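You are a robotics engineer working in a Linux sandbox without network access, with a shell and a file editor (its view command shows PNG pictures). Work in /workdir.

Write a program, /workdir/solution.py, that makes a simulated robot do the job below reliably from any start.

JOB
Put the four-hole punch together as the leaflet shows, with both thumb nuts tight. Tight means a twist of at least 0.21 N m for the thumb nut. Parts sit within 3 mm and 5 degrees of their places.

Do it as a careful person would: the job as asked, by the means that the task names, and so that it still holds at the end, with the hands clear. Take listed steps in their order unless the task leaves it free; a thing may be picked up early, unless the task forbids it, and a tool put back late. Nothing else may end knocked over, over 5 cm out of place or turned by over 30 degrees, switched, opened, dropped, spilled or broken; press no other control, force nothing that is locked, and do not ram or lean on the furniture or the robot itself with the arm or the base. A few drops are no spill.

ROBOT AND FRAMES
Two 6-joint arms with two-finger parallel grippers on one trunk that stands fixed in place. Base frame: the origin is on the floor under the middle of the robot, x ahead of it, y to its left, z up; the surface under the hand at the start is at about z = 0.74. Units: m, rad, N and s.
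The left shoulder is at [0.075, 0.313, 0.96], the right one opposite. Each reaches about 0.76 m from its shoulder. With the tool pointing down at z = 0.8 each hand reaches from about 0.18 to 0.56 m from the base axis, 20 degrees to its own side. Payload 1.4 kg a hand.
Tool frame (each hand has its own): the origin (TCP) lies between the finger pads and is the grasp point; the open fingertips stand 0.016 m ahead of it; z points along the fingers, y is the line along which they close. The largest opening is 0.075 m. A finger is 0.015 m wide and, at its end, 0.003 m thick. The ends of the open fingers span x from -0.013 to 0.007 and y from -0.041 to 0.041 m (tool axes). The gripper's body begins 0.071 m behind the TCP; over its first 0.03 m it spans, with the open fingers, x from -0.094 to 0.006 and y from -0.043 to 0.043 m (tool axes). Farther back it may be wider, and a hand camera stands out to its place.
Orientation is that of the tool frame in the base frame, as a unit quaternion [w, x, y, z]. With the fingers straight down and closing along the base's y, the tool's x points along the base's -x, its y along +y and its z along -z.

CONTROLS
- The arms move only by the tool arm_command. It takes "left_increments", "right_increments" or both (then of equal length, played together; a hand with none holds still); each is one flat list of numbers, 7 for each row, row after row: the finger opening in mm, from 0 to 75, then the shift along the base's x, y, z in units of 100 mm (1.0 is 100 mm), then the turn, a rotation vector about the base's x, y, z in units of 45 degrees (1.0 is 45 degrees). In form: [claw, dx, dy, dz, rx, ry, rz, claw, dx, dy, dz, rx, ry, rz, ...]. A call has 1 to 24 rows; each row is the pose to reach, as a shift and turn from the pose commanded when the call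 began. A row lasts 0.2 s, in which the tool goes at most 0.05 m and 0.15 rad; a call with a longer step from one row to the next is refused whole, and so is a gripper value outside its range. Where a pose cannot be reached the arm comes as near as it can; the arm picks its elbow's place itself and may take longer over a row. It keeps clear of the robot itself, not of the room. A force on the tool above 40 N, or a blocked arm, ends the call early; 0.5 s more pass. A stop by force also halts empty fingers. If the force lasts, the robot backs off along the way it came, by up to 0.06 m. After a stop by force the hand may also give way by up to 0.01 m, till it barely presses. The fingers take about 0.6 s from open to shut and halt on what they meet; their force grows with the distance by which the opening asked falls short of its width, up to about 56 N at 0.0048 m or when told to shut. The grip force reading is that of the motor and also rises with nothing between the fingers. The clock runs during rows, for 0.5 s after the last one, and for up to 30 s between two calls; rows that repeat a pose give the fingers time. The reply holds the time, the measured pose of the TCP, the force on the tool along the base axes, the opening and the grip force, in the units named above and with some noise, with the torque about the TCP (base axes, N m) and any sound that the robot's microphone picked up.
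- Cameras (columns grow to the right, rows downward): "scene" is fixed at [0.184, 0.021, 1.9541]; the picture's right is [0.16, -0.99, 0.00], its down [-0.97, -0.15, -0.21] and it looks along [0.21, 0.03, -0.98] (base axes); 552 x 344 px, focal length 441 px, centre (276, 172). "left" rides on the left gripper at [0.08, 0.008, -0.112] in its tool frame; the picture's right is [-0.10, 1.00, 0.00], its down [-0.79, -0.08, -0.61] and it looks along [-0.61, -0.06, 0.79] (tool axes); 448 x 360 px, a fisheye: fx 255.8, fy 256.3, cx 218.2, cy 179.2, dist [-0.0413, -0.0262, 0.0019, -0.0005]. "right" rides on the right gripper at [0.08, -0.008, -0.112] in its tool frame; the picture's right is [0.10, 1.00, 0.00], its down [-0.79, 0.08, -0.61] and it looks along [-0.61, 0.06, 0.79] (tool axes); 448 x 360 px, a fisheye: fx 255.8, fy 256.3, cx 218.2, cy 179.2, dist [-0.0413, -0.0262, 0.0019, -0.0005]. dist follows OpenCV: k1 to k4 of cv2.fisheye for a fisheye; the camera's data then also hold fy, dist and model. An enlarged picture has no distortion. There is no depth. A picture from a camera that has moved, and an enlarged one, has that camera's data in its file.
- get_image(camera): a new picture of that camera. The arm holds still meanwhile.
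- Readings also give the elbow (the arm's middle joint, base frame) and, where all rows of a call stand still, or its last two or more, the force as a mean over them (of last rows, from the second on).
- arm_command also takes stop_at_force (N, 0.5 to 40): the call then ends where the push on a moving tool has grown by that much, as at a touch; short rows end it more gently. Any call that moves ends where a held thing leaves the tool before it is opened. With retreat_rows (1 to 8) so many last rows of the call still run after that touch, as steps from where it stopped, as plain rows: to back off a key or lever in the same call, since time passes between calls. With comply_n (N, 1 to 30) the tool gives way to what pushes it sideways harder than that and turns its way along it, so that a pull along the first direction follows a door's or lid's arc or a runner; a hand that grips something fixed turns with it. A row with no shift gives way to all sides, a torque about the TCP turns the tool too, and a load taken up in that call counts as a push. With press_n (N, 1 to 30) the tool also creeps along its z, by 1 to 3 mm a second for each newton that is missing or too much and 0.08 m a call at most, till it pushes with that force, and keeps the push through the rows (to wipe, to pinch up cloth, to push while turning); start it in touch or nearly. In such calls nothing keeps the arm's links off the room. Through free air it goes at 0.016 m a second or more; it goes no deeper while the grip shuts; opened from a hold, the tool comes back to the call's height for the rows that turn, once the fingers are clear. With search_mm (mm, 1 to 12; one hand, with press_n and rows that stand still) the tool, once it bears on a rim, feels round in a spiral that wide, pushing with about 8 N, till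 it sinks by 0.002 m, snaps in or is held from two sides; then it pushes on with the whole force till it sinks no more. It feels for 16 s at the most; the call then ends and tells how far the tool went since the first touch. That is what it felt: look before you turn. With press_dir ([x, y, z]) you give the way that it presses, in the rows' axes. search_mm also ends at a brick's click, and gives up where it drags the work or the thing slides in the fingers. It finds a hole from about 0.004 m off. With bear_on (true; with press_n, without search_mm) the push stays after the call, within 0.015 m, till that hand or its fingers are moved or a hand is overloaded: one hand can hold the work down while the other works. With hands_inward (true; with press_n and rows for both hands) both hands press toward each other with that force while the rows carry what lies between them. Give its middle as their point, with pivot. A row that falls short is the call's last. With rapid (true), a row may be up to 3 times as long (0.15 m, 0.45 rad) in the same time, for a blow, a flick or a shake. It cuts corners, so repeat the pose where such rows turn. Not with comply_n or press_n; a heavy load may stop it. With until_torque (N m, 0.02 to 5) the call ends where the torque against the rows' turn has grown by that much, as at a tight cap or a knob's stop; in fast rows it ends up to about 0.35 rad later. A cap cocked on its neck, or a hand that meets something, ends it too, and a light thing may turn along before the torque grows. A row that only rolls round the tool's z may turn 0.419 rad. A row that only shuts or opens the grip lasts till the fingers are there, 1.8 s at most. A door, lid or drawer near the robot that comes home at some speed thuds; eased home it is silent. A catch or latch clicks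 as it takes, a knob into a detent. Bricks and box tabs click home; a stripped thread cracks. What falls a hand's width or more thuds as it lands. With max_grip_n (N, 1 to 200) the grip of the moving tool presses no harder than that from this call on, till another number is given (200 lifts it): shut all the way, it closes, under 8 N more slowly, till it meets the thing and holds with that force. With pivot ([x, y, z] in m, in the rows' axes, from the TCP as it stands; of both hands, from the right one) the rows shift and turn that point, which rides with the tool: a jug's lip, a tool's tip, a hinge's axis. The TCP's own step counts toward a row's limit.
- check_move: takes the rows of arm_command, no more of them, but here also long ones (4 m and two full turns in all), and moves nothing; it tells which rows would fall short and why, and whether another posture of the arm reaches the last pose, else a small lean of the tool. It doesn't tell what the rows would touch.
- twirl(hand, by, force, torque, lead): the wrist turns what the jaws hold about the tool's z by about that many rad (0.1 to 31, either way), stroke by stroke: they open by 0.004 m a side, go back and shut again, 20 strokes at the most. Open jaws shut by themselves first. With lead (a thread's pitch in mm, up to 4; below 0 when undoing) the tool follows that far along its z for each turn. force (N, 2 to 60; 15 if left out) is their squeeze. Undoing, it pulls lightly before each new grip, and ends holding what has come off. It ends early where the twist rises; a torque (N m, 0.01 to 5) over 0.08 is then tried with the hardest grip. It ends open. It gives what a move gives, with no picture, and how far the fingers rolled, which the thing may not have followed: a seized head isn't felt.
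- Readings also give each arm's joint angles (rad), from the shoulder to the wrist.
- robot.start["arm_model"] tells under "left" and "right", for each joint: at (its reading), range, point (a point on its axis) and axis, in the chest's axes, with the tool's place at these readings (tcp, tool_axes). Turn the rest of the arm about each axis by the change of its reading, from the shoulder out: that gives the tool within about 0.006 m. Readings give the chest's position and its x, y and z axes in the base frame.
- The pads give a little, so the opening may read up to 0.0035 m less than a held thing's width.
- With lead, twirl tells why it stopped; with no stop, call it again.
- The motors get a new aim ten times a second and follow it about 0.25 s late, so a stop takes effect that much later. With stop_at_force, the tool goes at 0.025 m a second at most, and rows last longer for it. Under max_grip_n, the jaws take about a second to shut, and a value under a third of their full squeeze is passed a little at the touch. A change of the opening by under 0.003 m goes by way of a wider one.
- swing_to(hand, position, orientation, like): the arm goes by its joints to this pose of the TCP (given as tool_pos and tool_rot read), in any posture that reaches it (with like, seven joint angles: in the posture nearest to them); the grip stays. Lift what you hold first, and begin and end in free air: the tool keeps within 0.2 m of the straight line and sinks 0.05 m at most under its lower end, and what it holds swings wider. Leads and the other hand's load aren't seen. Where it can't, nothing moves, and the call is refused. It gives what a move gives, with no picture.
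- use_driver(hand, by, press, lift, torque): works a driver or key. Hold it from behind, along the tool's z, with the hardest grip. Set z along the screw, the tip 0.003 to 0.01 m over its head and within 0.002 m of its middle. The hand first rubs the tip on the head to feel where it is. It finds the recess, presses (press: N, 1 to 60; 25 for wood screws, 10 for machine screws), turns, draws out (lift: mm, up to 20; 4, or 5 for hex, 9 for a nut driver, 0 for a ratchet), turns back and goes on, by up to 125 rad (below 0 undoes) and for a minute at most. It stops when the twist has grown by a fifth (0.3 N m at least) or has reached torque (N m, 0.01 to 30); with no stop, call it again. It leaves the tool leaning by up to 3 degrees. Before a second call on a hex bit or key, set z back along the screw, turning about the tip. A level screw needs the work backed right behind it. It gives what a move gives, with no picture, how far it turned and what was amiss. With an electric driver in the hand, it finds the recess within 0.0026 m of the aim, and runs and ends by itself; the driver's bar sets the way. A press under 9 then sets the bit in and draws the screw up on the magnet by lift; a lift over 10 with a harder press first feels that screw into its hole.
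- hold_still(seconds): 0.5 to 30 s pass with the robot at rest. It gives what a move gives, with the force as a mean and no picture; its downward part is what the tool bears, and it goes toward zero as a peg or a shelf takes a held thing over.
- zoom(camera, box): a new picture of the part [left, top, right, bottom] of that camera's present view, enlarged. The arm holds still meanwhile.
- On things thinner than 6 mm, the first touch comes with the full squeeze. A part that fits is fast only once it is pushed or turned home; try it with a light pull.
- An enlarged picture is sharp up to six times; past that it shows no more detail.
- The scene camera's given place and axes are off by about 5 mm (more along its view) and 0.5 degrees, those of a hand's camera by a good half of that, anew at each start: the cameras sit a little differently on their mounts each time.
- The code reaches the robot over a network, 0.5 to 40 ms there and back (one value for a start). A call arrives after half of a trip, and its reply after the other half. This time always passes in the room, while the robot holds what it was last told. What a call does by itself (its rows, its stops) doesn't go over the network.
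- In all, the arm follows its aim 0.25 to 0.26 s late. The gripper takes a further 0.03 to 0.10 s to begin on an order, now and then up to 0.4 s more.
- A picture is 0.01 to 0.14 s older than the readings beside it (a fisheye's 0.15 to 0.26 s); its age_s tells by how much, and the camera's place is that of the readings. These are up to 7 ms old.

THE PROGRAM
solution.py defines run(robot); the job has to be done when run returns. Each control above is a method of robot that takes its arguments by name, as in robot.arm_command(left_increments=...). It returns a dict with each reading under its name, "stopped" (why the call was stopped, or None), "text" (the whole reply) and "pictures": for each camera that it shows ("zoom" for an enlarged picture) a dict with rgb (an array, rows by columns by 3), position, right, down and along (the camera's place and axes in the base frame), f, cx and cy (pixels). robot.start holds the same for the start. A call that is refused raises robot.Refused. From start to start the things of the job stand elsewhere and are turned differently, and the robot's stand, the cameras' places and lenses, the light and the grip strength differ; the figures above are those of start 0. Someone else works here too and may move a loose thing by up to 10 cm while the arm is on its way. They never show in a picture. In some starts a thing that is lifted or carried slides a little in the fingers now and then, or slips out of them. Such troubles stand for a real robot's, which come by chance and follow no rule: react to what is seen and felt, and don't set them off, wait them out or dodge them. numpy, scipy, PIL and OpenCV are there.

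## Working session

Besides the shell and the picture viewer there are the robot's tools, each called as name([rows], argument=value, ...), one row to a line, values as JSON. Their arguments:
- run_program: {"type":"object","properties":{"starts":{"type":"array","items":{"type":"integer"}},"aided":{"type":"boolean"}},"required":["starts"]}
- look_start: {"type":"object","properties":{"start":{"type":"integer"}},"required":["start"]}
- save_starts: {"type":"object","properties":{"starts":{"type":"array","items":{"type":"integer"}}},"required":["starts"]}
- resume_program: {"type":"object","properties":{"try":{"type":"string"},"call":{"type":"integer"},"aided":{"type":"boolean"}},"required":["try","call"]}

Start 0 reads:
time: 0.0
left_tool_pos: [0.3004, 0.5511, 0.9622]
left_tool_rot: [-0.001, 0.0, 1.0, 0.01]
left_wrist_force: [-0.7, 0.3, 0.7]
left_moment: [0.02, 0.02, 0.0]
left_gripper_width: 0.075
left_gripper_force: 0.0
left_joint angles: [-0.716, 0.407, 0.0, 1.405, 1.318, 1.588, -0.716]
left_elbow: [0.1543, 0.383, 1.2026]
right_tool_pos: [0.3092, -0.1221, 0.9614]
right_tool_rot: [-0.003, -0.002, 1.0, 0.002]
right_wrist_force: [0.3, 1.0, 0.6]
right_moment: [0.0, 0.02, -0.02]
right_gripper_width: 0.0749
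right_gripper_force: 0.0
right_joint angles: [0.543, 0.276, 0.0, 1.585, 1.285, 1.566, 0.539]
right_elbow: [0.1396, -0.2513, 1.2147]
chest position: [0.0001, -0.0001, 0.96]
chest axes: [[1.0, 0.0, 0.0], [0.0, 1.0, 0.0], [0.0, 0.0, 1.0]]
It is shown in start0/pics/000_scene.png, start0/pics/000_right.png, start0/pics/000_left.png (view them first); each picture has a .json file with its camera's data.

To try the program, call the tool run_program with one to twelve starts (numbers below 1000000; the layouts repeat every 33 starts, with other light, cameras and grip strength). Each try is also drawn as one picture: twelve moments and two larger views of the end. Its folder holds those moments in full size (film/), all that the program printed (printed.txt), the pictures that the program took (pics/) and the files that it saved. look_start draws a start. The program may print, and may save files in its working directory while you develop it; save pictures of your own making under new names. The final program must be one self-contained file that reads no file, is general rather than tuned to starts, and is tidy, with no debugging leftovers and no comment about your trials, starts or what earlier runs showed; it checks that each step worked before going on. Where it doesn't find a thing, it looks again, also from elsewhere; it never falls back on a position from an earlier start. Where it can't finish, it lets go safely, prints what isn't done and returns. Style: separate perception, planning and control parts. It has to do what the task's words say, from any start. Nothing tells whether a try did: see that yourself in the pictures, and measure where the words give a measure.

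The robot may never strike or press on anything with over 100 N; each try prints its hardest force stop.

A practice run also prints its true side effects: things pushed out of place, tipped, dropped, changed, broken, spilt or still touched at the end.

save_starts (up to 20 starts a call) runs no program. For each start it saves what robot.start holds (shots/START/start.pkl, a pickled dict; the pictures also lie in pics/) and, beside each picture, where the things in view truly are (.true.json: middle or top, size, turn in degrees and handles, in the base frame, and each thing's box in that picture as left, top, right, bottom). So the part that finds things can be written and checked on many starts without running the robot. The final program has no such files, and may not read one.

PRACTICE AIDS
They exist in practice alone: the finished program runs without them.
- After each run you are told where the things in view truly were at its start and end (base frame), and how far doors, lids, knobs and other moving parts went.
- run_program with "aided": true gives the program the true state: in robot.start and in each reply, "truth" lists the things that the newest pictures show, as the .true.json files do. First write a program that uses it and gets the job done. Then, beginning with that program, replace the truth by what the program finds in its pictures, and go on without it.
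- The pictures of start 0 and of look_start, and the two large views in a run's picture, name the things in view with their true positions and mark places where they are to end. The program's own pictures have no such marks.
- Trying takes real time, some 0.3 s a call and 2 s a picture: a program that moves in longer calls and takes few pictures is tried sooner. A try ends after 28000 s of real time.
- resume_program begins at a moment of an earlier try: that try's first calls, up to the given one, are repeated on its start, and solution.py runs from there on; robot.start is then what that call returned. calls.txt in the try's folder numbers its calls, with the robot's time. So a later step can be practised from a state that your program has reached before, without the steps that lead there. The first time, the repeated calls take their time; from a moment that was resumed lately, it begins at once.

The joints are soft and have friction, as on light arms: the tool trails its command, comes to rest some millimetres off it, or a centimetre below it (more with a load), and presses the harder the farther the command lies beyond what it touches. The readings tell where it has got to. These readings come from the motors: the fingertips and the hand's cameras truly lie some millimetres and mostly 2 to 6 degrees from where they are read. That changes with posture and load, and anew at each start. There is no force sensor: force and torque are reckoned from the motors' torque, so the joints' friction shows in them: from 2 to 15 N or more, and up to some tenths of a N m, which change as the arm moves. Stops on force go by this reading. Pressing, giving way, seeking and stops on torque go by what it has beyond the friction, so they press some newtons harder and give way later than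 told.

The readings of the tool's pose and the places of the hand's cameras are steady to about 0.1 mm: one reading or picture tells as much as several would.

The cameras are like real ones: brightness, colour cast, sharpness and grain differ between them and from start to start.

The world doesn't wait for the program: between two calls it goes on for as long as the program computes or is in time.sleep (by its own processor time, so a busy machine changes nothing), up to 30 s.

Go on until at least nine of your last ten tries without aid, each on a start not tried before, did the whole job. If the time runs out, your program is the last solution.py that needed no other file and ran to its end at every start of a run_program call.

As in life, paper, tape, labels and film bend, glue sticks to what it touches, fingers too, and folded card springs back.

```bash
cd /workdir; ls -laR . | head -50; cat start0/pics/*.json; nproc; free -g; python3 -V; pip list 2>/dev/null
```

```text
.:
total 16
drwxr-xr-x  4 agent agent 4096 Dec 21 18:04 .
drwxr-xr-x 22 root  root  4096 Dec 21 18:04 ..
drwxr-xr-x  2 agent agent 4096 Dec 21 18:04 pics
drwxr-xr-x  3 agent agent 4096 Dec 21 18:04 start0

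./pics:
total 8
drwxr-xr-x 2 agent agent 4096 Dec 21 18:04 .
drwxr-xr-x 4 agent agent 4096 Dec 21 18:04 ..

./start0:
total 12
drwxr-xr-x 3 agent agent 4096 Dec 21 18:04 .
drwxr-xr-x 4 agent agent 4096 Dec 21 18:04 ..
drwxr-xr-x 2 agent agent 4096 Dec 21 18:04 pics

./start0/pics:
total 736
drwxr-xr-x 2 agent agent   4096 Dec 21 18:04 .
drwxr-xr-x 3 agent agent   4096 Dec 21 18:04 ..
-rw-r--r-- 1 agent agent    272 Jan  1  1970 000_left.json
-rw-r--r-- 1 agent agent 220719 Jan  1  1970 000_left.png
-rw-r--r-- 1 agent agent    277 Jan  1  1970 000_right.json
-rw-r--r-- 1 agent agent 219160 Jan  1  1970 000_right.png
-rw-r--r-- 1 agent agent    195 Jan  1  1970 000_scene.json
-rw-r--r-- 1 agent agent 289530 Jan  1  1970 000_scene.png
{"position": [0.22, 0.5557, 1.0747], "right": [0.0947, 0.9953, 0.022], "down": [0.7882, -0.0885, 0.6089], "along": [0.608, -0.0404, -0.7929], "f": 255.8, "cx": 218.2, "cy": 179.2, "fy": 256.3, "dist": [-0.0413, -0.0262, 0.0019, -0.0005], "model": "fisheye", "age_s": 0.18}{"position": [0.2296, -0.1302, 1.0732], "right": [-0.1035, 0.9947, 0.0046], "down": [0.7897, 0.0793, 0.6083], "along": [0.6046, 0.0666, -0.7937], "f": 255.8, "cx": 218.2, "cy": 179.2, "fy": 256.3, "dist": [-0.0413, -0.0262, 0.0019, -0.0005], "model": "fisheye", "age_s": 0.219}{"position": [0.184, 0.021, 1.9541], "right": [0.1574, -0.9875, 0.0], "down": [-0.9651, -0.1539, -0.212], "along": [0.2093, 0.0334, -0.9773], "f": 440.8, "cx": 276.0, "cy": 172.0, "age_s": 0.051}2
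               total        used        free      shared  buff/cache   available
Mem:               3           0           3           0           0           3
Swap:              0           0           0
Python 3.13.15
```

View /workdir/start0/pics/000_scene.png

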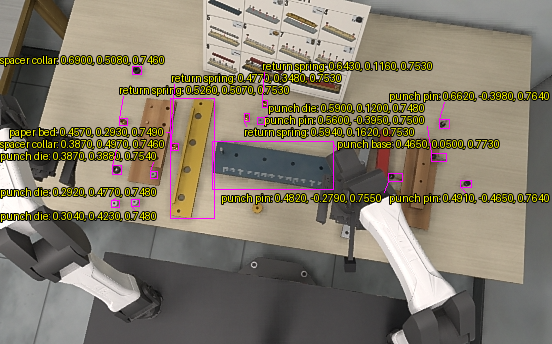

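View /workdir/start0/pics/000_right.png

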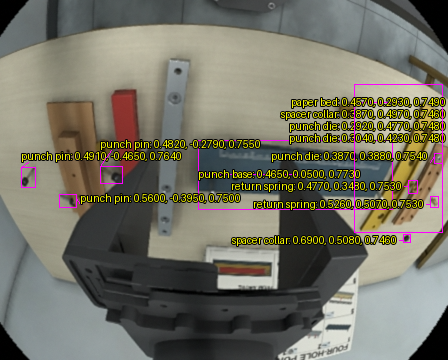

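View /workdir/start0/pics/000_left.png

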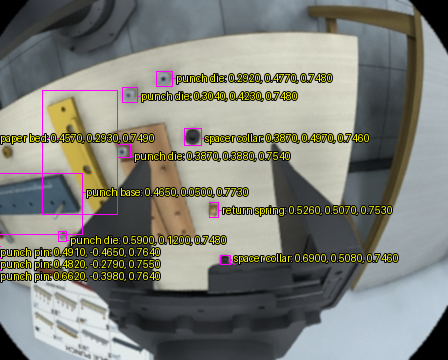

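save_starts(starts=[0,1,2,3,4,5,6,7,8,9,10,11,12,13,14,15,16,17,18,19])

```text
shots/0: start.pkl, pics/000_scene.true.json, pics/000_right.true.json, pics/000_left.true.json
shots/1: start.pkl, pics/000_scene.true.json, pics/000_right.true.json, pics/000_left.true.json
shots/2: start.pkl, pics/000_scene.true.json, pics/000_right.true.json, pics/000_left.true.json
shots/3: start.pkl, pics/000_scene.true.json, pics/000_right.true.json, pics/000_left.true.json
shots/4: start.pkl, pics/000_scene.true.json, pics/000_right.true.json, pics/000_left.true.json
shots/5: start.pkl, pics/000_scene.true.json, pics/000_right.true.json, pics/000_left.true.json
shots/6: start.pkl, pics/000_scene.true.json, pics/000_right.true.json, pics/000_left.true.json
shots/7: start.pkl, pics/000_scene.true.json, pics/000_right.true.json, pics/000_left.true.json
shots/8: start.pkl, pics/000_scene.true.json, pics/000_right.true.json, pics/000_left.true.json
shots/9: start.pkl, pics/000_scene.true.json, pics/000_right.true.json, pics/000_left.true.json
shots/10: start.pkl, pics/000_scene.true.json, pics/000_right.true.json, pics/000_left.true.json
shots/11: start.pkl, pics/000_scene.true.json, pics/000_right.true.json, pics/000_left.true.json
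shots/12: start.pkl, pics/000_scene.true.json, pics/000_right.true.json, pics/000_left.true.json
shots/13: start.pkl, pics/000_scene.true.json, pics/000_right.true.json, pics/000_left.true.json
shots/14: start.pkl, pics/000_scene.true.json, pics/000_right.true.json, pics/000_left.true.json
shots/15: start.pkl, pics/000_scene.true.json, pics/000_right.true.json, pics/000_left.true.json
shots/16: start.pkl, pics/000_scene.true.json, pics/000_right.true.json, pics/000_left.true.json
shots/17: start.pkl, pics/000_scene.true.json, pics/000_right.true.json, pics/000_left.true.json
shots/18: start.pkl, pics/000_scene.true.json, pics/000_right.true.json, pics/000_left.true.json
shots/19: start.pkl, pics/000_scene.true.json, pics/000_right.true.json, pics/000_left.true.json
```

```bash
cd /workdir; ls -R shots | head -40; ls pics | head; python3 -c "import numpy, scipy, cv2, PIL; print(numpy.__version__, scipy.__version__, cv2.__version__, PIL.__version__)"; python3 -c "import matplotlib"; python3 -c "import sklearn"; python3 -c "import torch"; which gcc g++ cc
```

```text
shots:
0
1
10
11
12
13
14
15
16
17
18
19
2
3
4
5
6
7
8
9

shots/0:
pics
start.pkl

shots/0/pics:
000_left.json
000_left.png
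000_left.true.json
000_right.json
000_right.png
000_right.true.json
000_scene.json
000_scene.png
000_scene.true.json

shots/1:
pics
start.pkl
2.3.5 1.16.1 4.12.0 12.3.0Traceback (most recent call last):
  File "<string>", line 1, in <module>
    import matplotlib
ModuleNotFoundError: No module named 'matplotlib'
Traceback (most recent call last):
  File "<string>", line 1, in <module>
    import sklearn
ModuleNotFoundError: No module named 'sklearn'
Traceback (most recent call last):
  File "<string>", line 1, in <module>
    import torch
ModuleNotFoundError: No module named 'torch'
which: no gcc in (/usr/local/sbin:/usr/local/bin:/usr/sbin:/usr/bin:/sbin:/bin)
which: no g++ in (/usr/local/sbin:/usr/local/bin:/usr/sbin:/usr/bin:/sbin:/bin)
which: no cc in (/usr/local/sbin:/usr/local/bin:/usr/sbin:/usr/bin:/sbin:/bin)
```

```bash
cd /workdir; cat shots/0/pics/000_scene.true.json; echo; python3 -c "
import pickle,pprint
d=pickle.load(open('shots/0/start.pkl','rb'))
for k,v in d.items():
    if k=='pictures':
        for c,p in v.items(): print(c,{a:(b.shape if hasattr(b,'shape') else b) for a,b in p.items()})
    else: print(k,':',v)
"
python3 -c "
from PIL import Image
im=Image.open('shots/0/pics/000_scene.png'); im.resize((552*3,344*3),Image.BICUBIC).save('/tmp/s0.png')"
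```

```text
{"time_s": 0.0, "things": [{"name": "punch base", "centre": [0.465, 0.05, 0.773], "size": [0.36, 0.09, 0.066], "yaw": -90.0, "tilt": 0, "foot_top_z": [0.74, 0.806], "box": [212, 141, 333, 189]}, {"name": "punch die", "centre": [0.292, 0.477, 0.748], "size": [0.018, 0.017, 0.017], "yaw": -42.0, "tilt": 0, "foot_top_z": [0.74, 0.757], "box": [111, 200, 119, 207]}, {"name": "return spring", "centre": [0.594, 0.162, 0.753], "size": [0.016, 0.015, 0.026], "yaw": 103.0, "tilt": 0, "foot_top_z": [0.74, 0.766], "box": [244, 113, 249, 121]}, {"name": "punch pin", "centre": [0.56, -0.395, 0.75], "size": [0.016, 0.016, 0.049], "yaw": -21.0, "tilt": 73, "foot_top_z": [0.732, 0.768], "box": [431, 153, 446, 161]}, {"name": "punch die", "centre": [0.304, 0.423, 0.748], "size": [0.018, 0.017, 0.017], "yaw": -148.0, "tilt": 0, "foot_top_z": [0.74, 0.757], "box": [131, 199, 139, 206]}, {"name": "return spring", "centre": [0.526, 0.507, 0.753], "size": [0.016, 0.015, 0.026], "yaw": -160.0, "tilt": 0, "foot_top_z": [0.74, 0.766], "box": [119, 118, 127, 125]}, {"name": "punch pin", "centre": [0.491, -0.465, 0.764], "size": [0.016, 0.016, 0.049], "yaw": 92.0, "tilt": 0, "foot_top_z": [0.74, 0.789], "box": [460, 180, 471, 187]}, {"name": "punch die", "centre": [0.387, 0.388, 0.754], "size": [0.018, 0.017, 0.017], "yaw": 25.0, "tilt": 0, "foot_top_z": [0.746, 0.763], "box": [150, 171, 157, 178]}, {"name": "return spring", "centre": [0.477, 0.348, 0.753], "size": [0.016, 0.015, 0.026], "yaw": 77.0, "tilt": 0, "foot_top_z": [0.74, 0.766], "box": [171, 143, 178, 150]}, {"name": "punch pin", "centre": [0.482, -0.279, 0.755], "size": [0.016, 0.016, 0.049], "yaw": 164.0, "tilt": 57, "foot_top_z": [0.733, 0.777], "box": [388, 173, 402, 181]}, {"name": "punch die", "centre": [0.59, 0.12, 0.748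], "size": [0.018, 0.017, 0.017], "yaw": -156.0, "tilt": 0, "foot_top_z": [0.74, 0.757], "box": [257, 117, 264, 124]}, {"name": "return spring", "centre": [0.643, 0.116, 0.753], "size": [0.016, 0.015, 0.026], "yaw": -95.0, "tilt": 0, "foot_top_z": [0.74, 0.766], "box": [262, 100, 267, 107]}, {"name": "punch pin", "centre": [0.662, -0.398, 0.764], "size": [0.016, 0.016, 0.049], "yaw": -124.0, "tilt": 180, "foot_top_z": [0.74, 0.789], "box": [439, 119, 449, 128]}, {"name": "spacer collar", "centre": [0.387, 0.497, 0.746], "size": [0.022, 0.021, 0.012], "yaw": 69.0, "tilt": 0, "foot_top_z": [0.74, 0.752], "box": [112, 165, 121, 174]}, {"name": "spacer collar", "centre": [0.69, 0.508, 0.746], "size": [0.022, 0.021, 0.012], "yaw": -1.0, "tilt": 0, "foot_top_z": [0.74, 0.752], "box": [132, 66, 141, 74]}, {"name": "paper bed", "centre": [0.457, 0.293, 0.749], "size": [0.344, 0.058, 0.019], "yaw": 0.0, "tilt": 0, "foot_top_z": [0.74, 0.759], "box": [170, 98, 214, 218]}]}
stopped : None
text : time: 0.0
left_tool_pos: [0.3004, 0.5511, 0.9622]
left_tool_rot: [-0.001, 0.0, 1.0, 0.01]
left_wrist_force: [-0.7, 0.3, 0.7]
left_moment: [0.02, 0.02, 0.0]
left_gripper_width: 0.075
left_gripper_force: 0.0
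left_joint angles: [-0.716, 0.407, 0.0, 1.405, 1.318, 1.588, -0.716]
left_elbow: [0.1543, 0.383, 1.2026]
right_tool_pos: [0.3092, -0.1221, 0.9614]
right_tool_rot: [-0.003, -0.002, 1.0, 0.002]
right_wrist_force: [0.3, 1.0, 0.6]
right_moment: [0.0, 0.02, -0.02]
right_gripper_width: 0.0749
right_gripper_force: 0.0
right_joint angles: [0.543, 0.276, 0.0, 1.585, 1.285, 1.566, 0.539]
right_elbow: [0.1396, -0.2513, 1.2147]
chest position: [0.0001, -0.0001, 0.96]
chest axes: [[1.0, 0.0, 0.0], [0.0, 1.0, 0.0], [0.0, 0.0, 1.0]]
time : 0.0
left_tool_pos : [0.3004, 0.5511, 0.9622]
left_tool_rot : [-0.001, 0.0, 1.0, 0.01]
left_wrist_force : [-0.7, 0.3, 0.7]
left_moment : [0.02, 0.02, 0.0]
left_gripper_width : 0.075
left_gripper_force : 0.0
left_joint angles : [-0.716, 0.407, 0.0, 1.405, 1.318, 1.588, -0.716]
left_elbow : [0.1543, 0.383, 1.2026]
right_tool_pos : [0.3092, -0.1221, 0.9614]
right_tool_rot : [-0.003, -0.002, 1.0, 0.002]
right_wrist_force : [0.3, 1.0, 0.6]
right_moment : [0.0, 0.02, -0.02]
right_gripper_width : 0.0749
right_gripper_force : 0.0
right_joint angles : [0.543, 0.276, 0.0, 1.585, 1.285, 1.566, 0.539]
right_elbow : [0.1396, -0.2513, 1.2147]
chest position : [0.0001, -0.0001, 0.96]
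chest axes : [[1.0, 0.0, 0.0], [0.0, 1.0, 0.0], [0.0, 0.0, 1.0]]
scene {'position': (3,), 'right': (3,), 'down': (3,), 'along': (3,), 'f': 440.8, 'cx': 276.0, 'cy': 172.0, 'age_s': 0.051, 'rgb': (344, 552, 3)}
right {'position': (3,), 'right': (3,), 'down': (3,), 'along': (3,), 'f': 255.8, 'cx': 218.2, 'cy': 179.2, 'fy': 256.3, 'dist': (4,), 'model': 'fisheye', 'age_s': 0.219, 'rgb': (360, 448, 3)}
left {'position': (3,), 'right': (3,), 'down': (3,), 'along': (3,), 'f': 255.8, 'cx': 218.2, 'cy': 179.2, 'fy': 256.3, 'dist': (4,), 'model': 'fisheye', 'age_s': 0.18, 'rgb': (360, 448, 3)}
arm_model : {'left': {'at': [-0.71611, 0.40614, 0.0, 1.40551, 1.31772, 1.58825, -0.71541], 'range': [[-2.58309, 3.01942], [-1.53589, 2.05949], [0.0, 0.0], [0.03491, 3.05433], [-1.53589, 1.53589], [0.03491, 3.10669], [-2.05949, 2.05949]], 'point': [[0.06, 0.3, -0.0409], [0.0751, 0.3131, 0.0], [0.0751, 0.3131, 0.0], [0.1538, 0.3816, 0.2425], [0.344, 0.5472, 0.2424], [0.3745, 0.5737, 0.1689], [0.3446, 0.5485, 0.1331]], 'axis': [[0.0, 0.0, -1.0], [-0.6565, 0.7543, 0.0], [0.0, 0.0, 0.0], [-0.6565, 0.7543, 0.0], [-0.6565, 0.7543, 0.0], [0.7543, 0.6564, 0.0123], [0.0022, -0.0212, 0.9998]], 'slides': [False, False, False, False, False, False, False], 'tcp': [0.3003, 0.5513, 0.0022], 'tool_axes': [[-1.0, -0.0008, 0.0022], [-0.0008, 0.9998, 0.0212], [-0.0022, 0.0212, -0.9998]]}, 'right': {'at': [0.54297, 0.27611, 0.0, 1.58511, 1.28369, 1.56486, 0.53913], 'range': [[-2.58309, 3.01942], [-1.53589, 2.05949], [0.0, 0.0], [0.03491, 3.05433], [-1.53589, 1.53589], [0.03491, 3.10669], [-2.05949, 2.05949]], 'point': [[0.06, -0.3, -0.0409], [0.0771, -0.2896, 0.0], [0.0771, -0.2896, 0.0], [0.1387, -0.2525, 0.254], [0.3544, -0.1223, 0.2413], [0.3881, -0.1021, 0.1672], [0.354, -0.1223, 0.132]], 'axis': [[0.0, 0.0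, 1.0], [-0.5166, 0.8562, 0.0], [0.0, 0.0, 0.0], [-0.5166, 0.8562, 0.0], [-0.5166, 0.8562, 0.0], [-0.8562, -0.5166, 0.0035], [-0.0061, 0.0033, -1.0]], 'slides': [False, False, False, False, False, False, False], 'tcp': [0.3092, -0.1221, 0.0013], 'tool_axes': [[-1.0, -0.0038, 0.0061], [-0.0038, 1.0, 0.0033], [-0.0061, 0.0033, -1.0]]}}
```

View /tmp/s0.png

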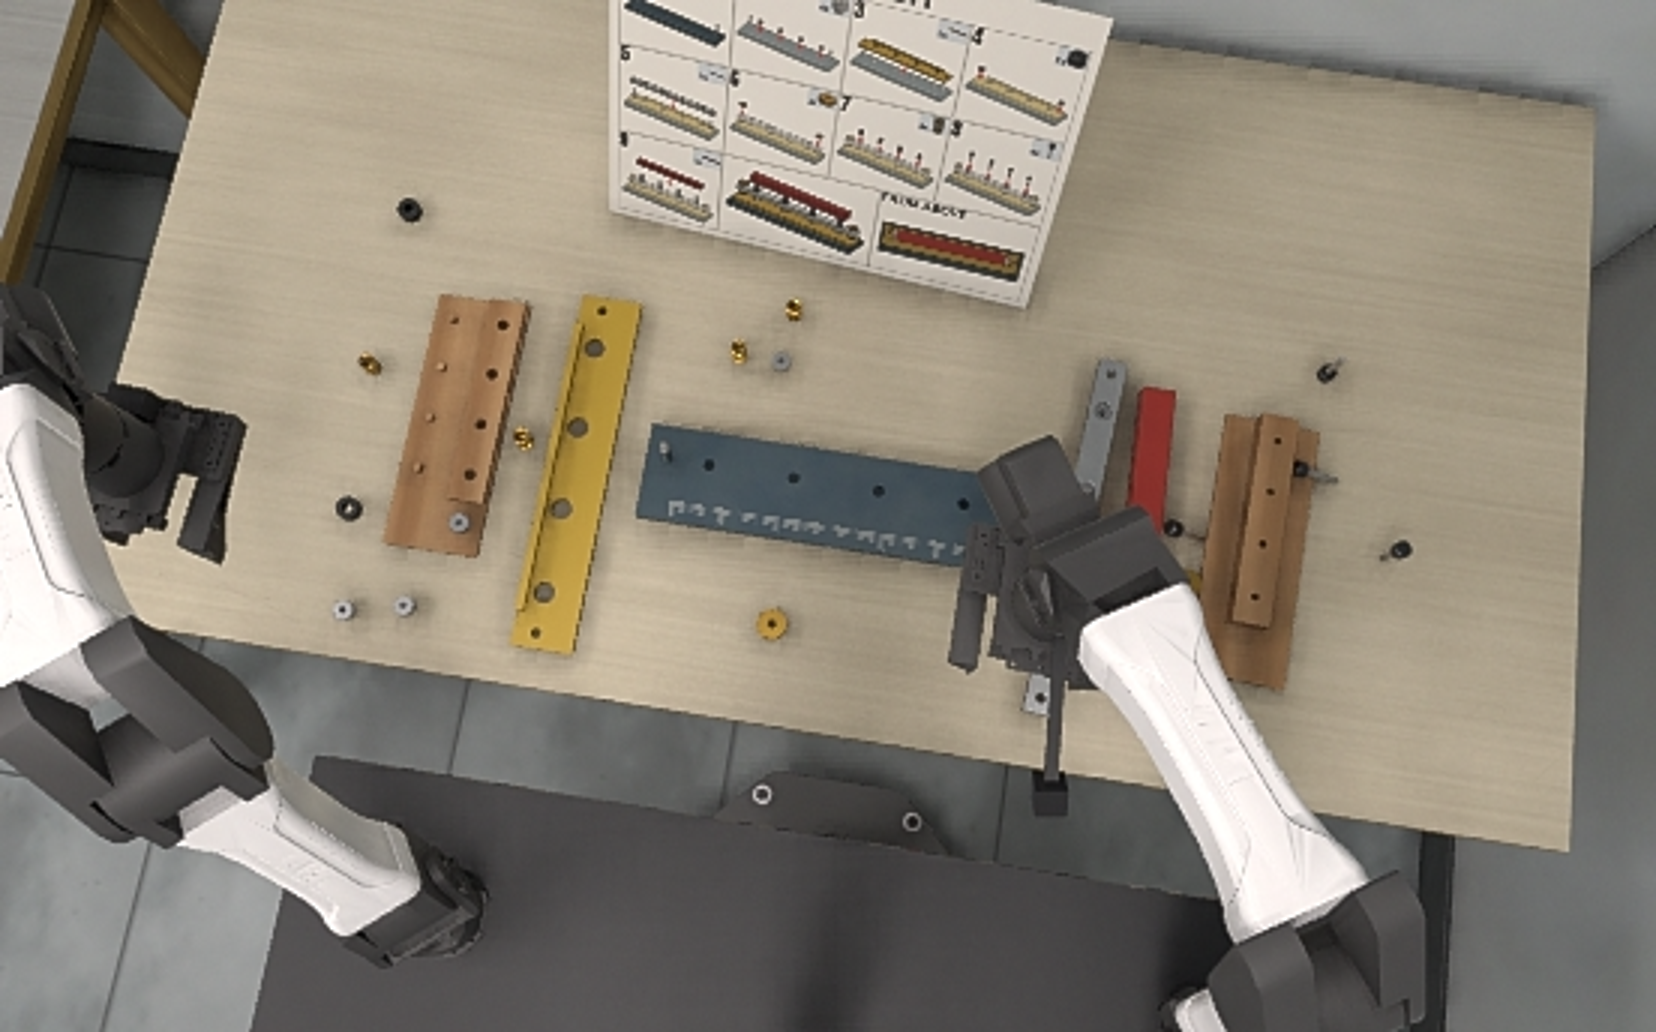

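```bash
cd /workdir; python3 -c "
from PIL import Image
for k in range(2):
    W=Image.new('RGB',(552*3,344*3))
    for i in range(9):
        W.paste(Image.open(f'shots/{1+k*9+i}/pics/000_scene.png'),(552*(i%3),344*(i//3)))
    W.save(f'/tmp/sheet{k}.png')
"
python3 - <<'E'
import json
for s in range(1,6):
    seen={}
    print('---',s)
    for c in ['scene','left','right']:
        for t in json.load(open(f'/workdir/shots/{s}/pics/000_{c}.true.json'))['things']:
            seen[(t['name'],tuple(t['centre']))]=t
    for k in sorted(seen):
        t=seen[k]; print(t['name'],t['centre'],t['size'],t['yaw'],t['tilt'],t['foot_top_z'],{a:b for a,b in t.items() if a not in('name','centre','size','yaw','tilt','foot_top_z','box')})
E
```

```text
--- 1
paper bed [0.365, 0.08, 0.749] [0.344, 0.058, 0.019] 1.0 0 [0.74, 0.759] {}
punch base [0.354, -0.172, 0.773] [0.36, 0.09, 0.066] 148.0 0 [0.74, 0.806] {}
punch die [0.256, 0.3, 0.748] [0.018, 0.017, 0.017] 76.0 0 [0.74, 0.757] {}
punch die [0.413, 0.347, 0.748] [0.018, 0.017, 0.017] -123.0 0 [0.74, 0.757] {}
punch die [0.454, 0.368, 0.748] [0.018, 0.017, 0.017] -40.0 0 [0.74, 0.757] {}
punch die [0.572, -0.005, 0.748] [0.018, 0.017, 0.017] -18.0 0 [0.74, 0.757] {}
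punch pin [0.243, -0.608, 0.764] [0.016, 0.016, 0.049] 157.0 0 [0.74, 0.789] {}
punch pin [0.517, -0.447, 0.764] [0.016, 0.016, 0.049] -43.0 0 [0.74, 0.789] {}
punch pin [0.565, -0.255, 0.764] [0.016, 0.016, 0.049] 174.0 0 [0.74, 0.789] {}
punch pin [0.641, -0.49, 0.764] [0.016, 0.016, 0.049] -162.0 0 [0.74, 0.789] {}
return spring [0.182, 0.227, 0.753] [0.016, 0.015, 0.026] 17.0 0 [0.74, 0.766] {}
return spring [0.356, 0.148, 0.753] [0.016, 0.015, 0.026] -13.0 0 [0.74, 0.766] {}
return spring [0.536, 0.14, 0.753] [0.016, 0.015, 0.026] -6.0 0 [0.74, 0.766] {}
return spring [0.642, 0.32, 0.753] [0.016, 0.015, 0.026] 117.0 0 [0.74, 0.766] {}
spacer collar [0.398, 0.138, 0.746] [0.022, 0.021, 0.012] 1.0 0 [0.74, 0.752] {}
spacer collar [0.414, 0.016, 0.746] [0.022, 0.021, 0.012] 59.0 0 [0.74, 0.752] {}
--- 2
paper bed [0.575, 0.009, 0.749] [0.344, 0.058, 0.019] -84.0 0 [0.74, 0.759] {}
punch base [0.448, -0.031, 0.773] [0.36, 0.09, 0.066] -89.0 0 [0.74, 0.806] {}
punch die [0.251, -0.031, 0.748] [0.018, 0.017, 0.017] -80.0 0 [0.74, 0.757] {}
punch die [0.297, 0.164, 0.748] [0.018, 0.017, 0.017] 160.0 0 [0.74, 0.757] {}
punch die [0.327, 0.107, 0.748] [0.018, 0.017, 0.017] 92.0 0 [0.74, 0.757] {}
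punch die [0.401, 0.342, 0.749] [0.018, 0.017, 0.017] -178.0 90 [0.74, 0.757] {}
punch pin [0.238, -0.393, 0.764] [0.016, 0.016, 0.049] -7.0 0 [0.74, 0.789] {}
punch pin [0.538, -0.197, 0.764] [0.016, 0.016, 0.049] -102.0 0 [0.74, 0.789] {}
punch pin [0.646, -0.368, 0.764] [0.016, 0.016, 0.049] -82.0 0 [0.74, 0.789] {}
punch pin [0.676, -0.468, 0.764] [0.016, 0.016, 0.049] 160.0 0 [0.74, 0.789] {}
return spring [0.306, 0.058, 0.753] [0.016, 0.015, 0.026] -130.0 0 [0.74, 0.766] {}
return spring [0.368, 0.299, 0.759] [0.016, 0.015, 0.026] -149.0 0 [0.746, 0.772] {}
return spring [0.4, 0.413, 0.753] [0.016, 0.015, 0.026] -120.0 0 [0.74, 0.766] {}
return spring [0.691, 0.322, 0.753] [0.016, 0.015, 0.026] 2.0 0 [0.74, 0.766] {}
spacer collar [0.356, 0.421, 0.746] [0.022, 0.021, 0.012] -91.0 0 [0.74, 0.752] {}
spacer collar [0.59, 0.238, 0.746] [0.022, 0.021, 0.012] 69.0 0 [0.74, 0.752] {}
--- 3
paper bed [0.553, 0.508, 0.749] [0.344, 0.058, 0.019] -170.0 0 [0.74, 0.759] {}
punch base [0.418, 0.022, 0.773] [0.36, 0.09, 0.066] -91.0 0 [0.74, 0.806] {}
punch die [0.268, 0.283, 0.748] [0.018, 0.017, 0.017] -147.0 0 [0.74, 0.757] {}
punch die [0.317, 0.083, 0.748] [0.018, 0.017, 0.017] 50.0 0 [0.74, 0.757] {}
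punch die [0.488, 0.29, 0.748] [0.018, 0.017, 0.017] -36.0 0 [0.74, 0.757] {}
punch die [0.665, 0.244, 0.748] [0.018, 0.017, 0.017] -163.0 0 [0.74, 0.757] {}
punch pin [0.363, -0.408, 0.77] [0.016, 0.016, 0.049] 139.0 0 [0.746, 0.795] {}
punch pin [0.427, -0.451, 0.764] [0.016, 0.016, 0.049] -55.0 0 [0.74, 0.789] {}
punch pin [0.502, -0.118, 0.764] [0.016, 0.016, 0.049] -119.0 0 [0.74, 0.789] {}
punch pin [0.53, -0.081, 0.764] [0.016, 0.016, 0.049] -113.0 0 [0.74, 0.789] {}
return spring [0.269, 0.465, 0.753] [0.016, 0.015, 0.026] -128.0 0 [0.74, 0.766] {}
return spring [0.274, 0.039, 0.753] [0.016, 0.015, 0.026] 124.0 0 [0.74, 0.766] {}
return spring [0.348, 0.342, 0.759] [0.016, 0.015, 0.026] 177.0 0 [0.746, 0.772] {}
return spring [0.611, 0.238, 0.753] [0.016, 0.015, 0.026] -164.0 0 [0.74, 0.766] {}
spacer collar [0.346, 0.253, 0.746] [0.022, 0.021, 0.012] 35.0 0 [0.74, 0.752] {}
spacer collar [0.522, 0.126, 0.746] [0.022, 0.021, 0.012] -121.0 0 [0.74, 0.752] {}
--- 4
paper bed [0.36, 0.033, 0.749] [0.344, 0.058, 0.019] -91.0 0 [0.74, 0.759] {}
punch base [0.463, -0.067, 0.773] [0.36, 0.09, 0.066] -90.0 0 [0.74, 0.806] {}
punch die [0.486, 0.239, 0.748] [0.018, 0.017, 0.017] 167.0 0 [0.74, 0.757] {}
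punch die [0.494, 0.441, 0.748] [0.018, 0.017, 0.017] -76.0 0 [0.74, 0.757] {}
punch die [0.611, 0.395, 0.748] [0.018, 0.017, 0.017] -170.0 0 [0.74, 0.757] {}
punch die [0.704, 0.31, 0.748] [0.018, 0.017, 0.017] 124.0 0 [0.74, 0.757] {}
punch pin [0.302, -0.212, 0.764] [0.016, 0.016, 0.049] 169.0 0 [0.74, 0.789] {}
punch pin [0.309, -0.491, 0.764] [0.016, 0.016, 0.049] -56.0 0 [0.74, 0.789] {}
punch pin [0.337, -0.174, 0.764] [0.016, 0.016, 0.049] 119.0 0 [0.74, 0.789] {}
punch pin [0.384, -0.18, 0.764] [0.016, 0.016, 0.049] -54.0 0 [0.74, 0.789] {}
return spring [0.443, 0.159, 0.753] [0.016, 0.015, 0.026] -78.0 0 [0.74, 0.766] {}
return spring [0.444, 0.195, 0.753] [0.016, 0.015, 0.026] -154.0 0 [0.74, 0.766] {}
return spring [0.547, 0.212, 0.753] [0.016, 0.015, 0.026] 157.0 0 [0.74, 0.766] {}
return spring [0.577, 0.149, 0.753] [0.016, 0.015, 0.026] 118.0 0 [0.74, 0.766] {}
spacer collar [0.422, 0.347, 0.752] [0.022, 0.021, 0.012] 84.0 0 [0.746, 0.758] {}
spacer collar [0.591, 0.042, 0.746] [0.022, 0.021, 0.012] -47.0 0 [0.74, 0.752] {}
--- 5
paper bed [0.48, 0.288, 0.749] [0.344, 0.058, 0.019] 0.0 0 [0.74, 0.759] {}
punch base [0.443, 0.049, 0.773] [0.36, 0.09, 0.066] -95.0 0 [0.74, 0.806] {}
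punch die [0.278, 0.406, 0.748] [0.018, 0.017, 0.017] -179.0 0 [0.74, 0.757] {}
punch die [0.487, 0.575, 0.748] [0.018, 0.017, 0.017] 166.0 0 [0.74, 0.757] {}
punch die [0.669, 0.086, 0.748] [0.018, 0.017, 0.017] 55.0 0 [0.74, 0.757] {}
punch die [0.689, 0.256, 0.748] [0.018, 0.017, 0.017] 99.0 0 [0.74, 0.757] {}
punch pin [0.338, -0.37, 0.764] [0.016, 0.016, 0.049] 120.0 0 [0.74, 0.789] {}
punch pin [0.422, -0.487, 0.764] [0.016, 0.016, 0.049] -66.0 0 [0.74, 0.789] {}
punch pin [0.629, -0.084, 0.764] [0.016, 0.016, 0.049] 145.0 0 [0.74, 0.789] {}
punch pin [0.656, -0.339, 0.764] [0.016, 0.016, 0.049] -30.0 0 [0.74, 0.789] {}
return spring [0.325, 0.364, 0.753] [0.016, 0.015, 0.026] 171.0 0 [0.74, 0.766] {}
return spring [0.458, 0.342, 0.753] [0.016, 0.015, 0.026] 37.0 0 [0.74, 0.766] {}
return spring [0.524, 0.423, 0.759] [0.016, 0.015, 0.026] 30.0 0 [0.746, 0.772] {}
return spring [0.641, 0.431, 0.753] [0.016, 0.015, 0.026] 88.0 0 [0.74, 0.766] {}
spacer collar [0.365, 0.541, 0.746] [0.022, 0.021, 0.012] -152.0 0 [0.74, 0.752] {}
spacer collar [0.639, 0.367, 0.746] [0.022, 0.021, 0.012] -82.0 0 [0.74, 0.752] {}
```

View /tmp/sheet0.png

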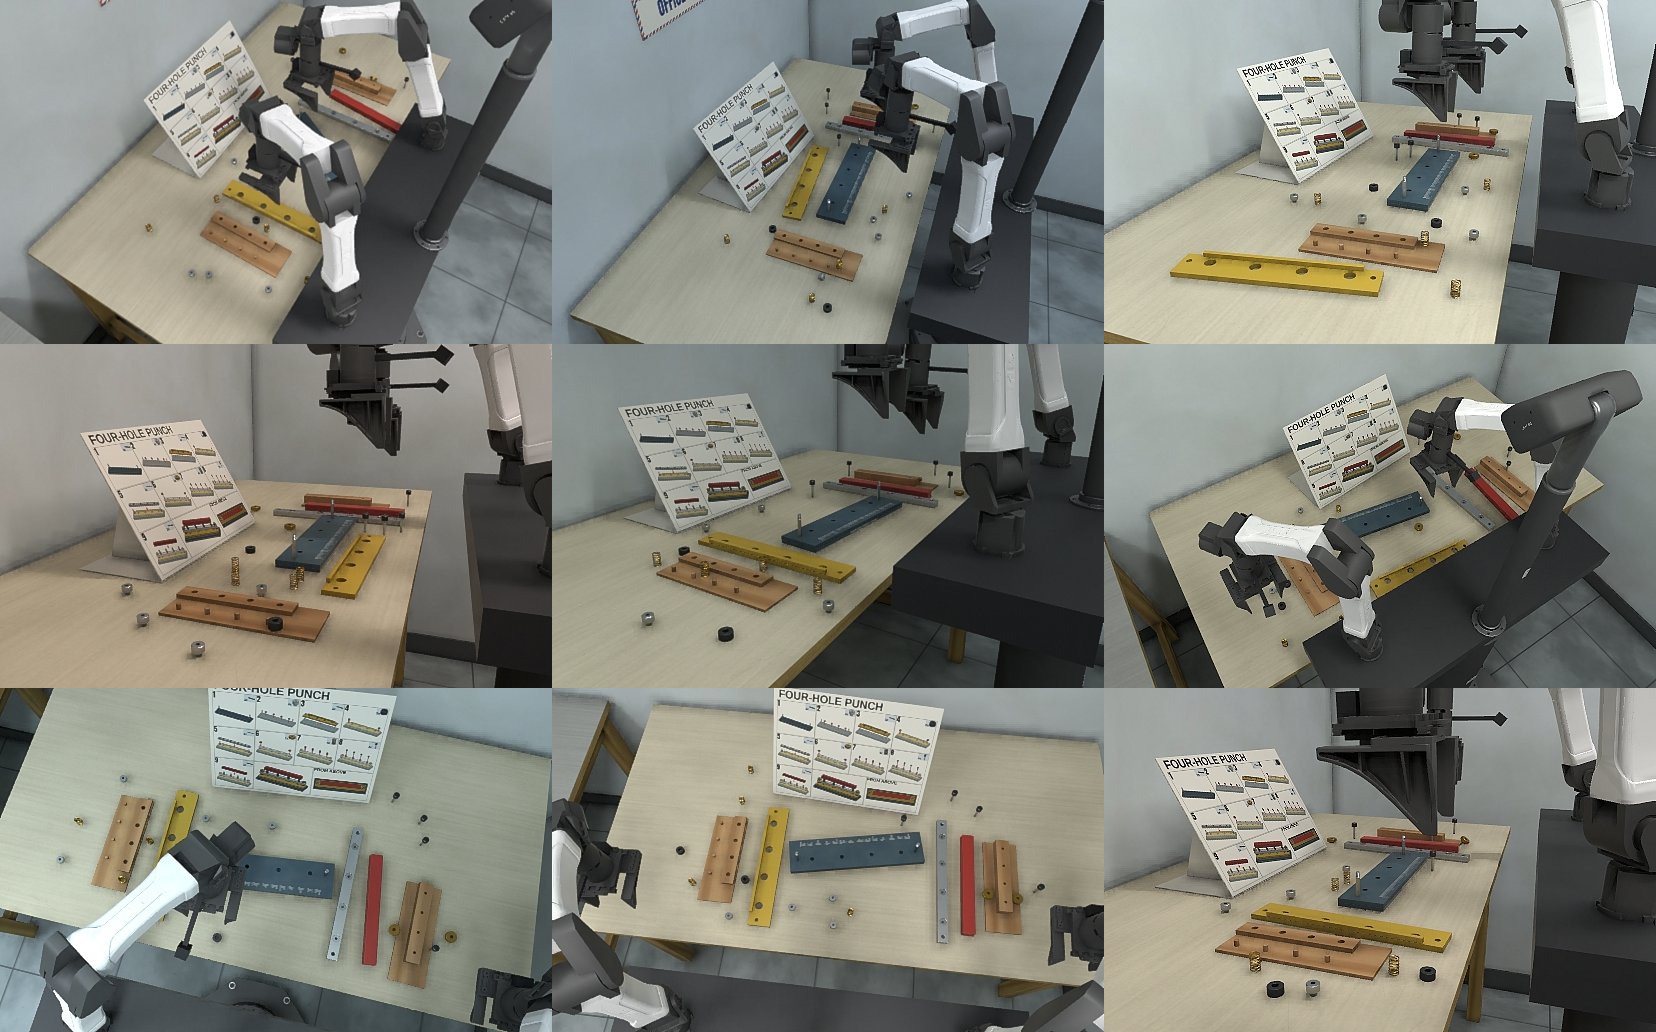

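```bash
cd /workdir; cat > solution.py <<'E'
import numpy as np
from PIL import Image
def run(robot):
    print([k for k in dir(robot) if not k.startswith('_')])
    for t in robot.start.get('truth',[]): print(t)
    # leaflet of start 8: x 228..392, y 0..130
    boxes=[[222,0,396,130]]
    for r in range(3):
        for c in range(3):
            boxes.append([222+c*50,10+r*36,222+c*50+74,10+r*36+50])
    for i,b in enumerate(boxes):
        r=robot.zoom(camera='scene',box=b)
        print(r.keys(), r['text'][:200], {k:(v.shape if hasattr(v,'shape') and k=='rgb' else v) for k,v in r['pictures']['zoom'].items()})
E
```

```text
(no output)
```

run_program(starts=[8], aided=true)

```text
start 8: the program ran to its end; ended at 0 s after 10 calls; force stops 0; side effects: none; picture: runs/002_start8/film.png
truly, at the start (base frame, m): punch base middle [0.537, -0.041, 0.773], turned 101.0 degrees; punch die middle [0.401, 0.008, 0.748], turned -18.0 degrees; return spring middle [0.367, -0.041, 0.753], turned 36.0 degrees; punch pin middle [0.69, -0.366, 0.764], turned 124.0 degrees; punch die middle [0.364, 0.11, 0.748], turned -180.0 degrees; return spring middle [0.768, 0.29, 0.753], turned 84.0 degrees; punch pin middle [0.478, -0.516, 0.764], turned -108.0 degrees; punch die middle [0.329, -0.001, 0.748], turned -21.0 degrees; return spring middle [0.403, 0.38, 0.753], turned -179.0 degrees; punch pin middle [0.638, -0.161, 0.764], turned -115.0 degrees; punch die middle [0.324, 0.266, 0.748], turned -8.0 degrees; return spring middle [0.661, 0.296, 0.753], turned -8.0 degrees; punch pin middle [0.734, -0.299, 0.764], turned 15.0 degrees; spacer collar middle [0.427, 0.245, 0.746], turned 2.0 degrees; spacer collar middle [0.491, 0.436, 0.746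], turned -162.0 degrees; paper bed middle [0.48, 0.188, 0.749], turned 0.0 degrees
truly, at the end (base frame, m): punch base middle [0.537, -0.041, 0.773], turned 101.0 degrees; punch die middle [0.401, 0.008, 0.748], turned -18.0 degrees; return spring middle [0.367, -0.041, 0.753], turned 36.0 degrees; punch pin middle [0.69, -0.366, 0.764], turned 124.0 degrees; punch die middle [0.364, 0.11, 0.748], turned -180.0 degrees; return spring middle [0.768, 0.29, 0.753], turned 84.0 degrees; punch pin middle [0.478, -0.516, 0.764], turned -108.0 degrees; punch die middle [0.329, -0.001, 0.748], turned -21.0 degrees; return spring middle [0.403, 0.38, 0.753], turned -179.0 degrees; punch pin middle [0.638, -0.161, 0.764], turned -115.0 degrees; punch die middle [0.324, 0.266, 0.748], turned -8.0 degrees; return spring middle [0.661, 0.296, 0.753], turned -8.0 degrees; punch pin middle [0.734, -0.299, 0.764], turned 15.0 degrees; spacer collar middle [0.427, 0.245, 0.746], turned 2.0 degrees; spacer collar middle [0.491, 0.436, 0.746], turned -162.0 degrees; paper bed middle [0.48, 0.188, 0.749], turned 0.0 degrees
-295.0, 'cy': 1114.6, 'age_s': 0.06, 'rgb': (344, 552, 3)}
dict_keys(['stopped', 'text', '6.88 times; it has an f, cx and cy of its own', 'truth', 'pictures']) 6.88 times; it has an f, cx and cy of its own {'position': array([ 0.058 , -0.0214,  1.815 ]), 'right': array([ 0.1078, -0.9942,  0.    ]), 'down': array([-0.9169, -0.0994, -0.3865]), 'along': array([ 0.3843,  0.0417, -0.9223]), 'f': 2970.2, 'cx': 393.0, 'cy': 866.9, 'age_s': 0.08, 'rgb': (344, 552, 3)}
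dict_keys(['stopped', 'text', '6.88 times; it has an f, cx and cy of its own', 'truth', 'pictures']) 6.88 times; it has an f, cx and cy of its own {'position': array([ 0.058 , -0.0214,  1.815 ]), 'right': array([ 0.1078, -0.9942,  0.    ]), 'down': array([-0.9169, -0.0994, -0.3865]), 'along': array([ 0.3843,  0.0417, -0.9223]), 'f': 2970.2, 'cx': 49.0, 'cy': 866.9, 'age_s': 0.033, 'rgb': (344, 552, 3)}
dict_keys(['stopped', 'text', '6.88 times; it has an f, cx and cy of its own', 'truth', 'pictures']) 6.88 times; it has an f, cx and cy of its own {'position': array([ 0.058 , -0.0214,  1.815 ]), 'right': array([ 0.1078, -0.9942,  0.    ]), 'down': array([-0.9169, -0.0994, -0.3865]), 'along': array([ 0.3843,  0.0417, -0.9223]), 'f': 2970.2, 'cx': -295.0, 'cy': 866.9, 'age_s': 0.053, 'rgb': (344, 552, 3)}
dict_keys(['stopped', 'text', '6.88 times; it has an f, cx and cy of its own', 'truth', 'pictures']) 6.88 times; it has an f, cx and cy of its own {'position': array([ 0.058 , -0.0214,  1.815 ]), 'right': array([ 0.1078, -0.9942,  0.    ]), 'down': array([-0.9169, -0.0994, -0.3865]), 'along': array([ 0.3843,  0.0417, -0.9223]), 'f': 2970.2, 'cx': 393.0, 'cy': 619.2, 'age_s': 0.083, 'rgb': (344, 552, 3)}
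dict_keys(['stopped', 'text', '6.88 times; it has an f, cx and cy of its own', 'truth', 'pictures']) 6.88 times; it has an f, cx and cy of its own {'position': array([ 0.058 , -0.0214,  1.815 ]), 'right': array([ 0.1078, -0.9942,  0.    ]), 'down': array([-0.9169, -0.0994, -0.3865]), 'along': array([ 0.3843,  0.0417, -0.9223]), 'f': 2970.2, 'cx': 49.0, 'cy': 619.2, 'age_s': 0.036, 'rgb': (344, 552, 3)}
dict_keys(['stopped', 'text', '6.88 times; it has an f, cx and cy of its own', 'truth', 'pictures']) 6.88 times; it has an f, cx and cy of its own {'position': array([ 0.058 , -0.0214,  1.815 ]), 'right': array([ 0.1078, -0.9942,  0.    ]), 'down': array([-0.9169, -0.0994, -0.3865]), 'along': array([ 0.3843,  0.0417, -0.9223]), 'f': 2970.2, 'cx': -295.0, 'cy': 619.2, 'age_s': 0.066, 'rgb': (344, 552, 3)}
```

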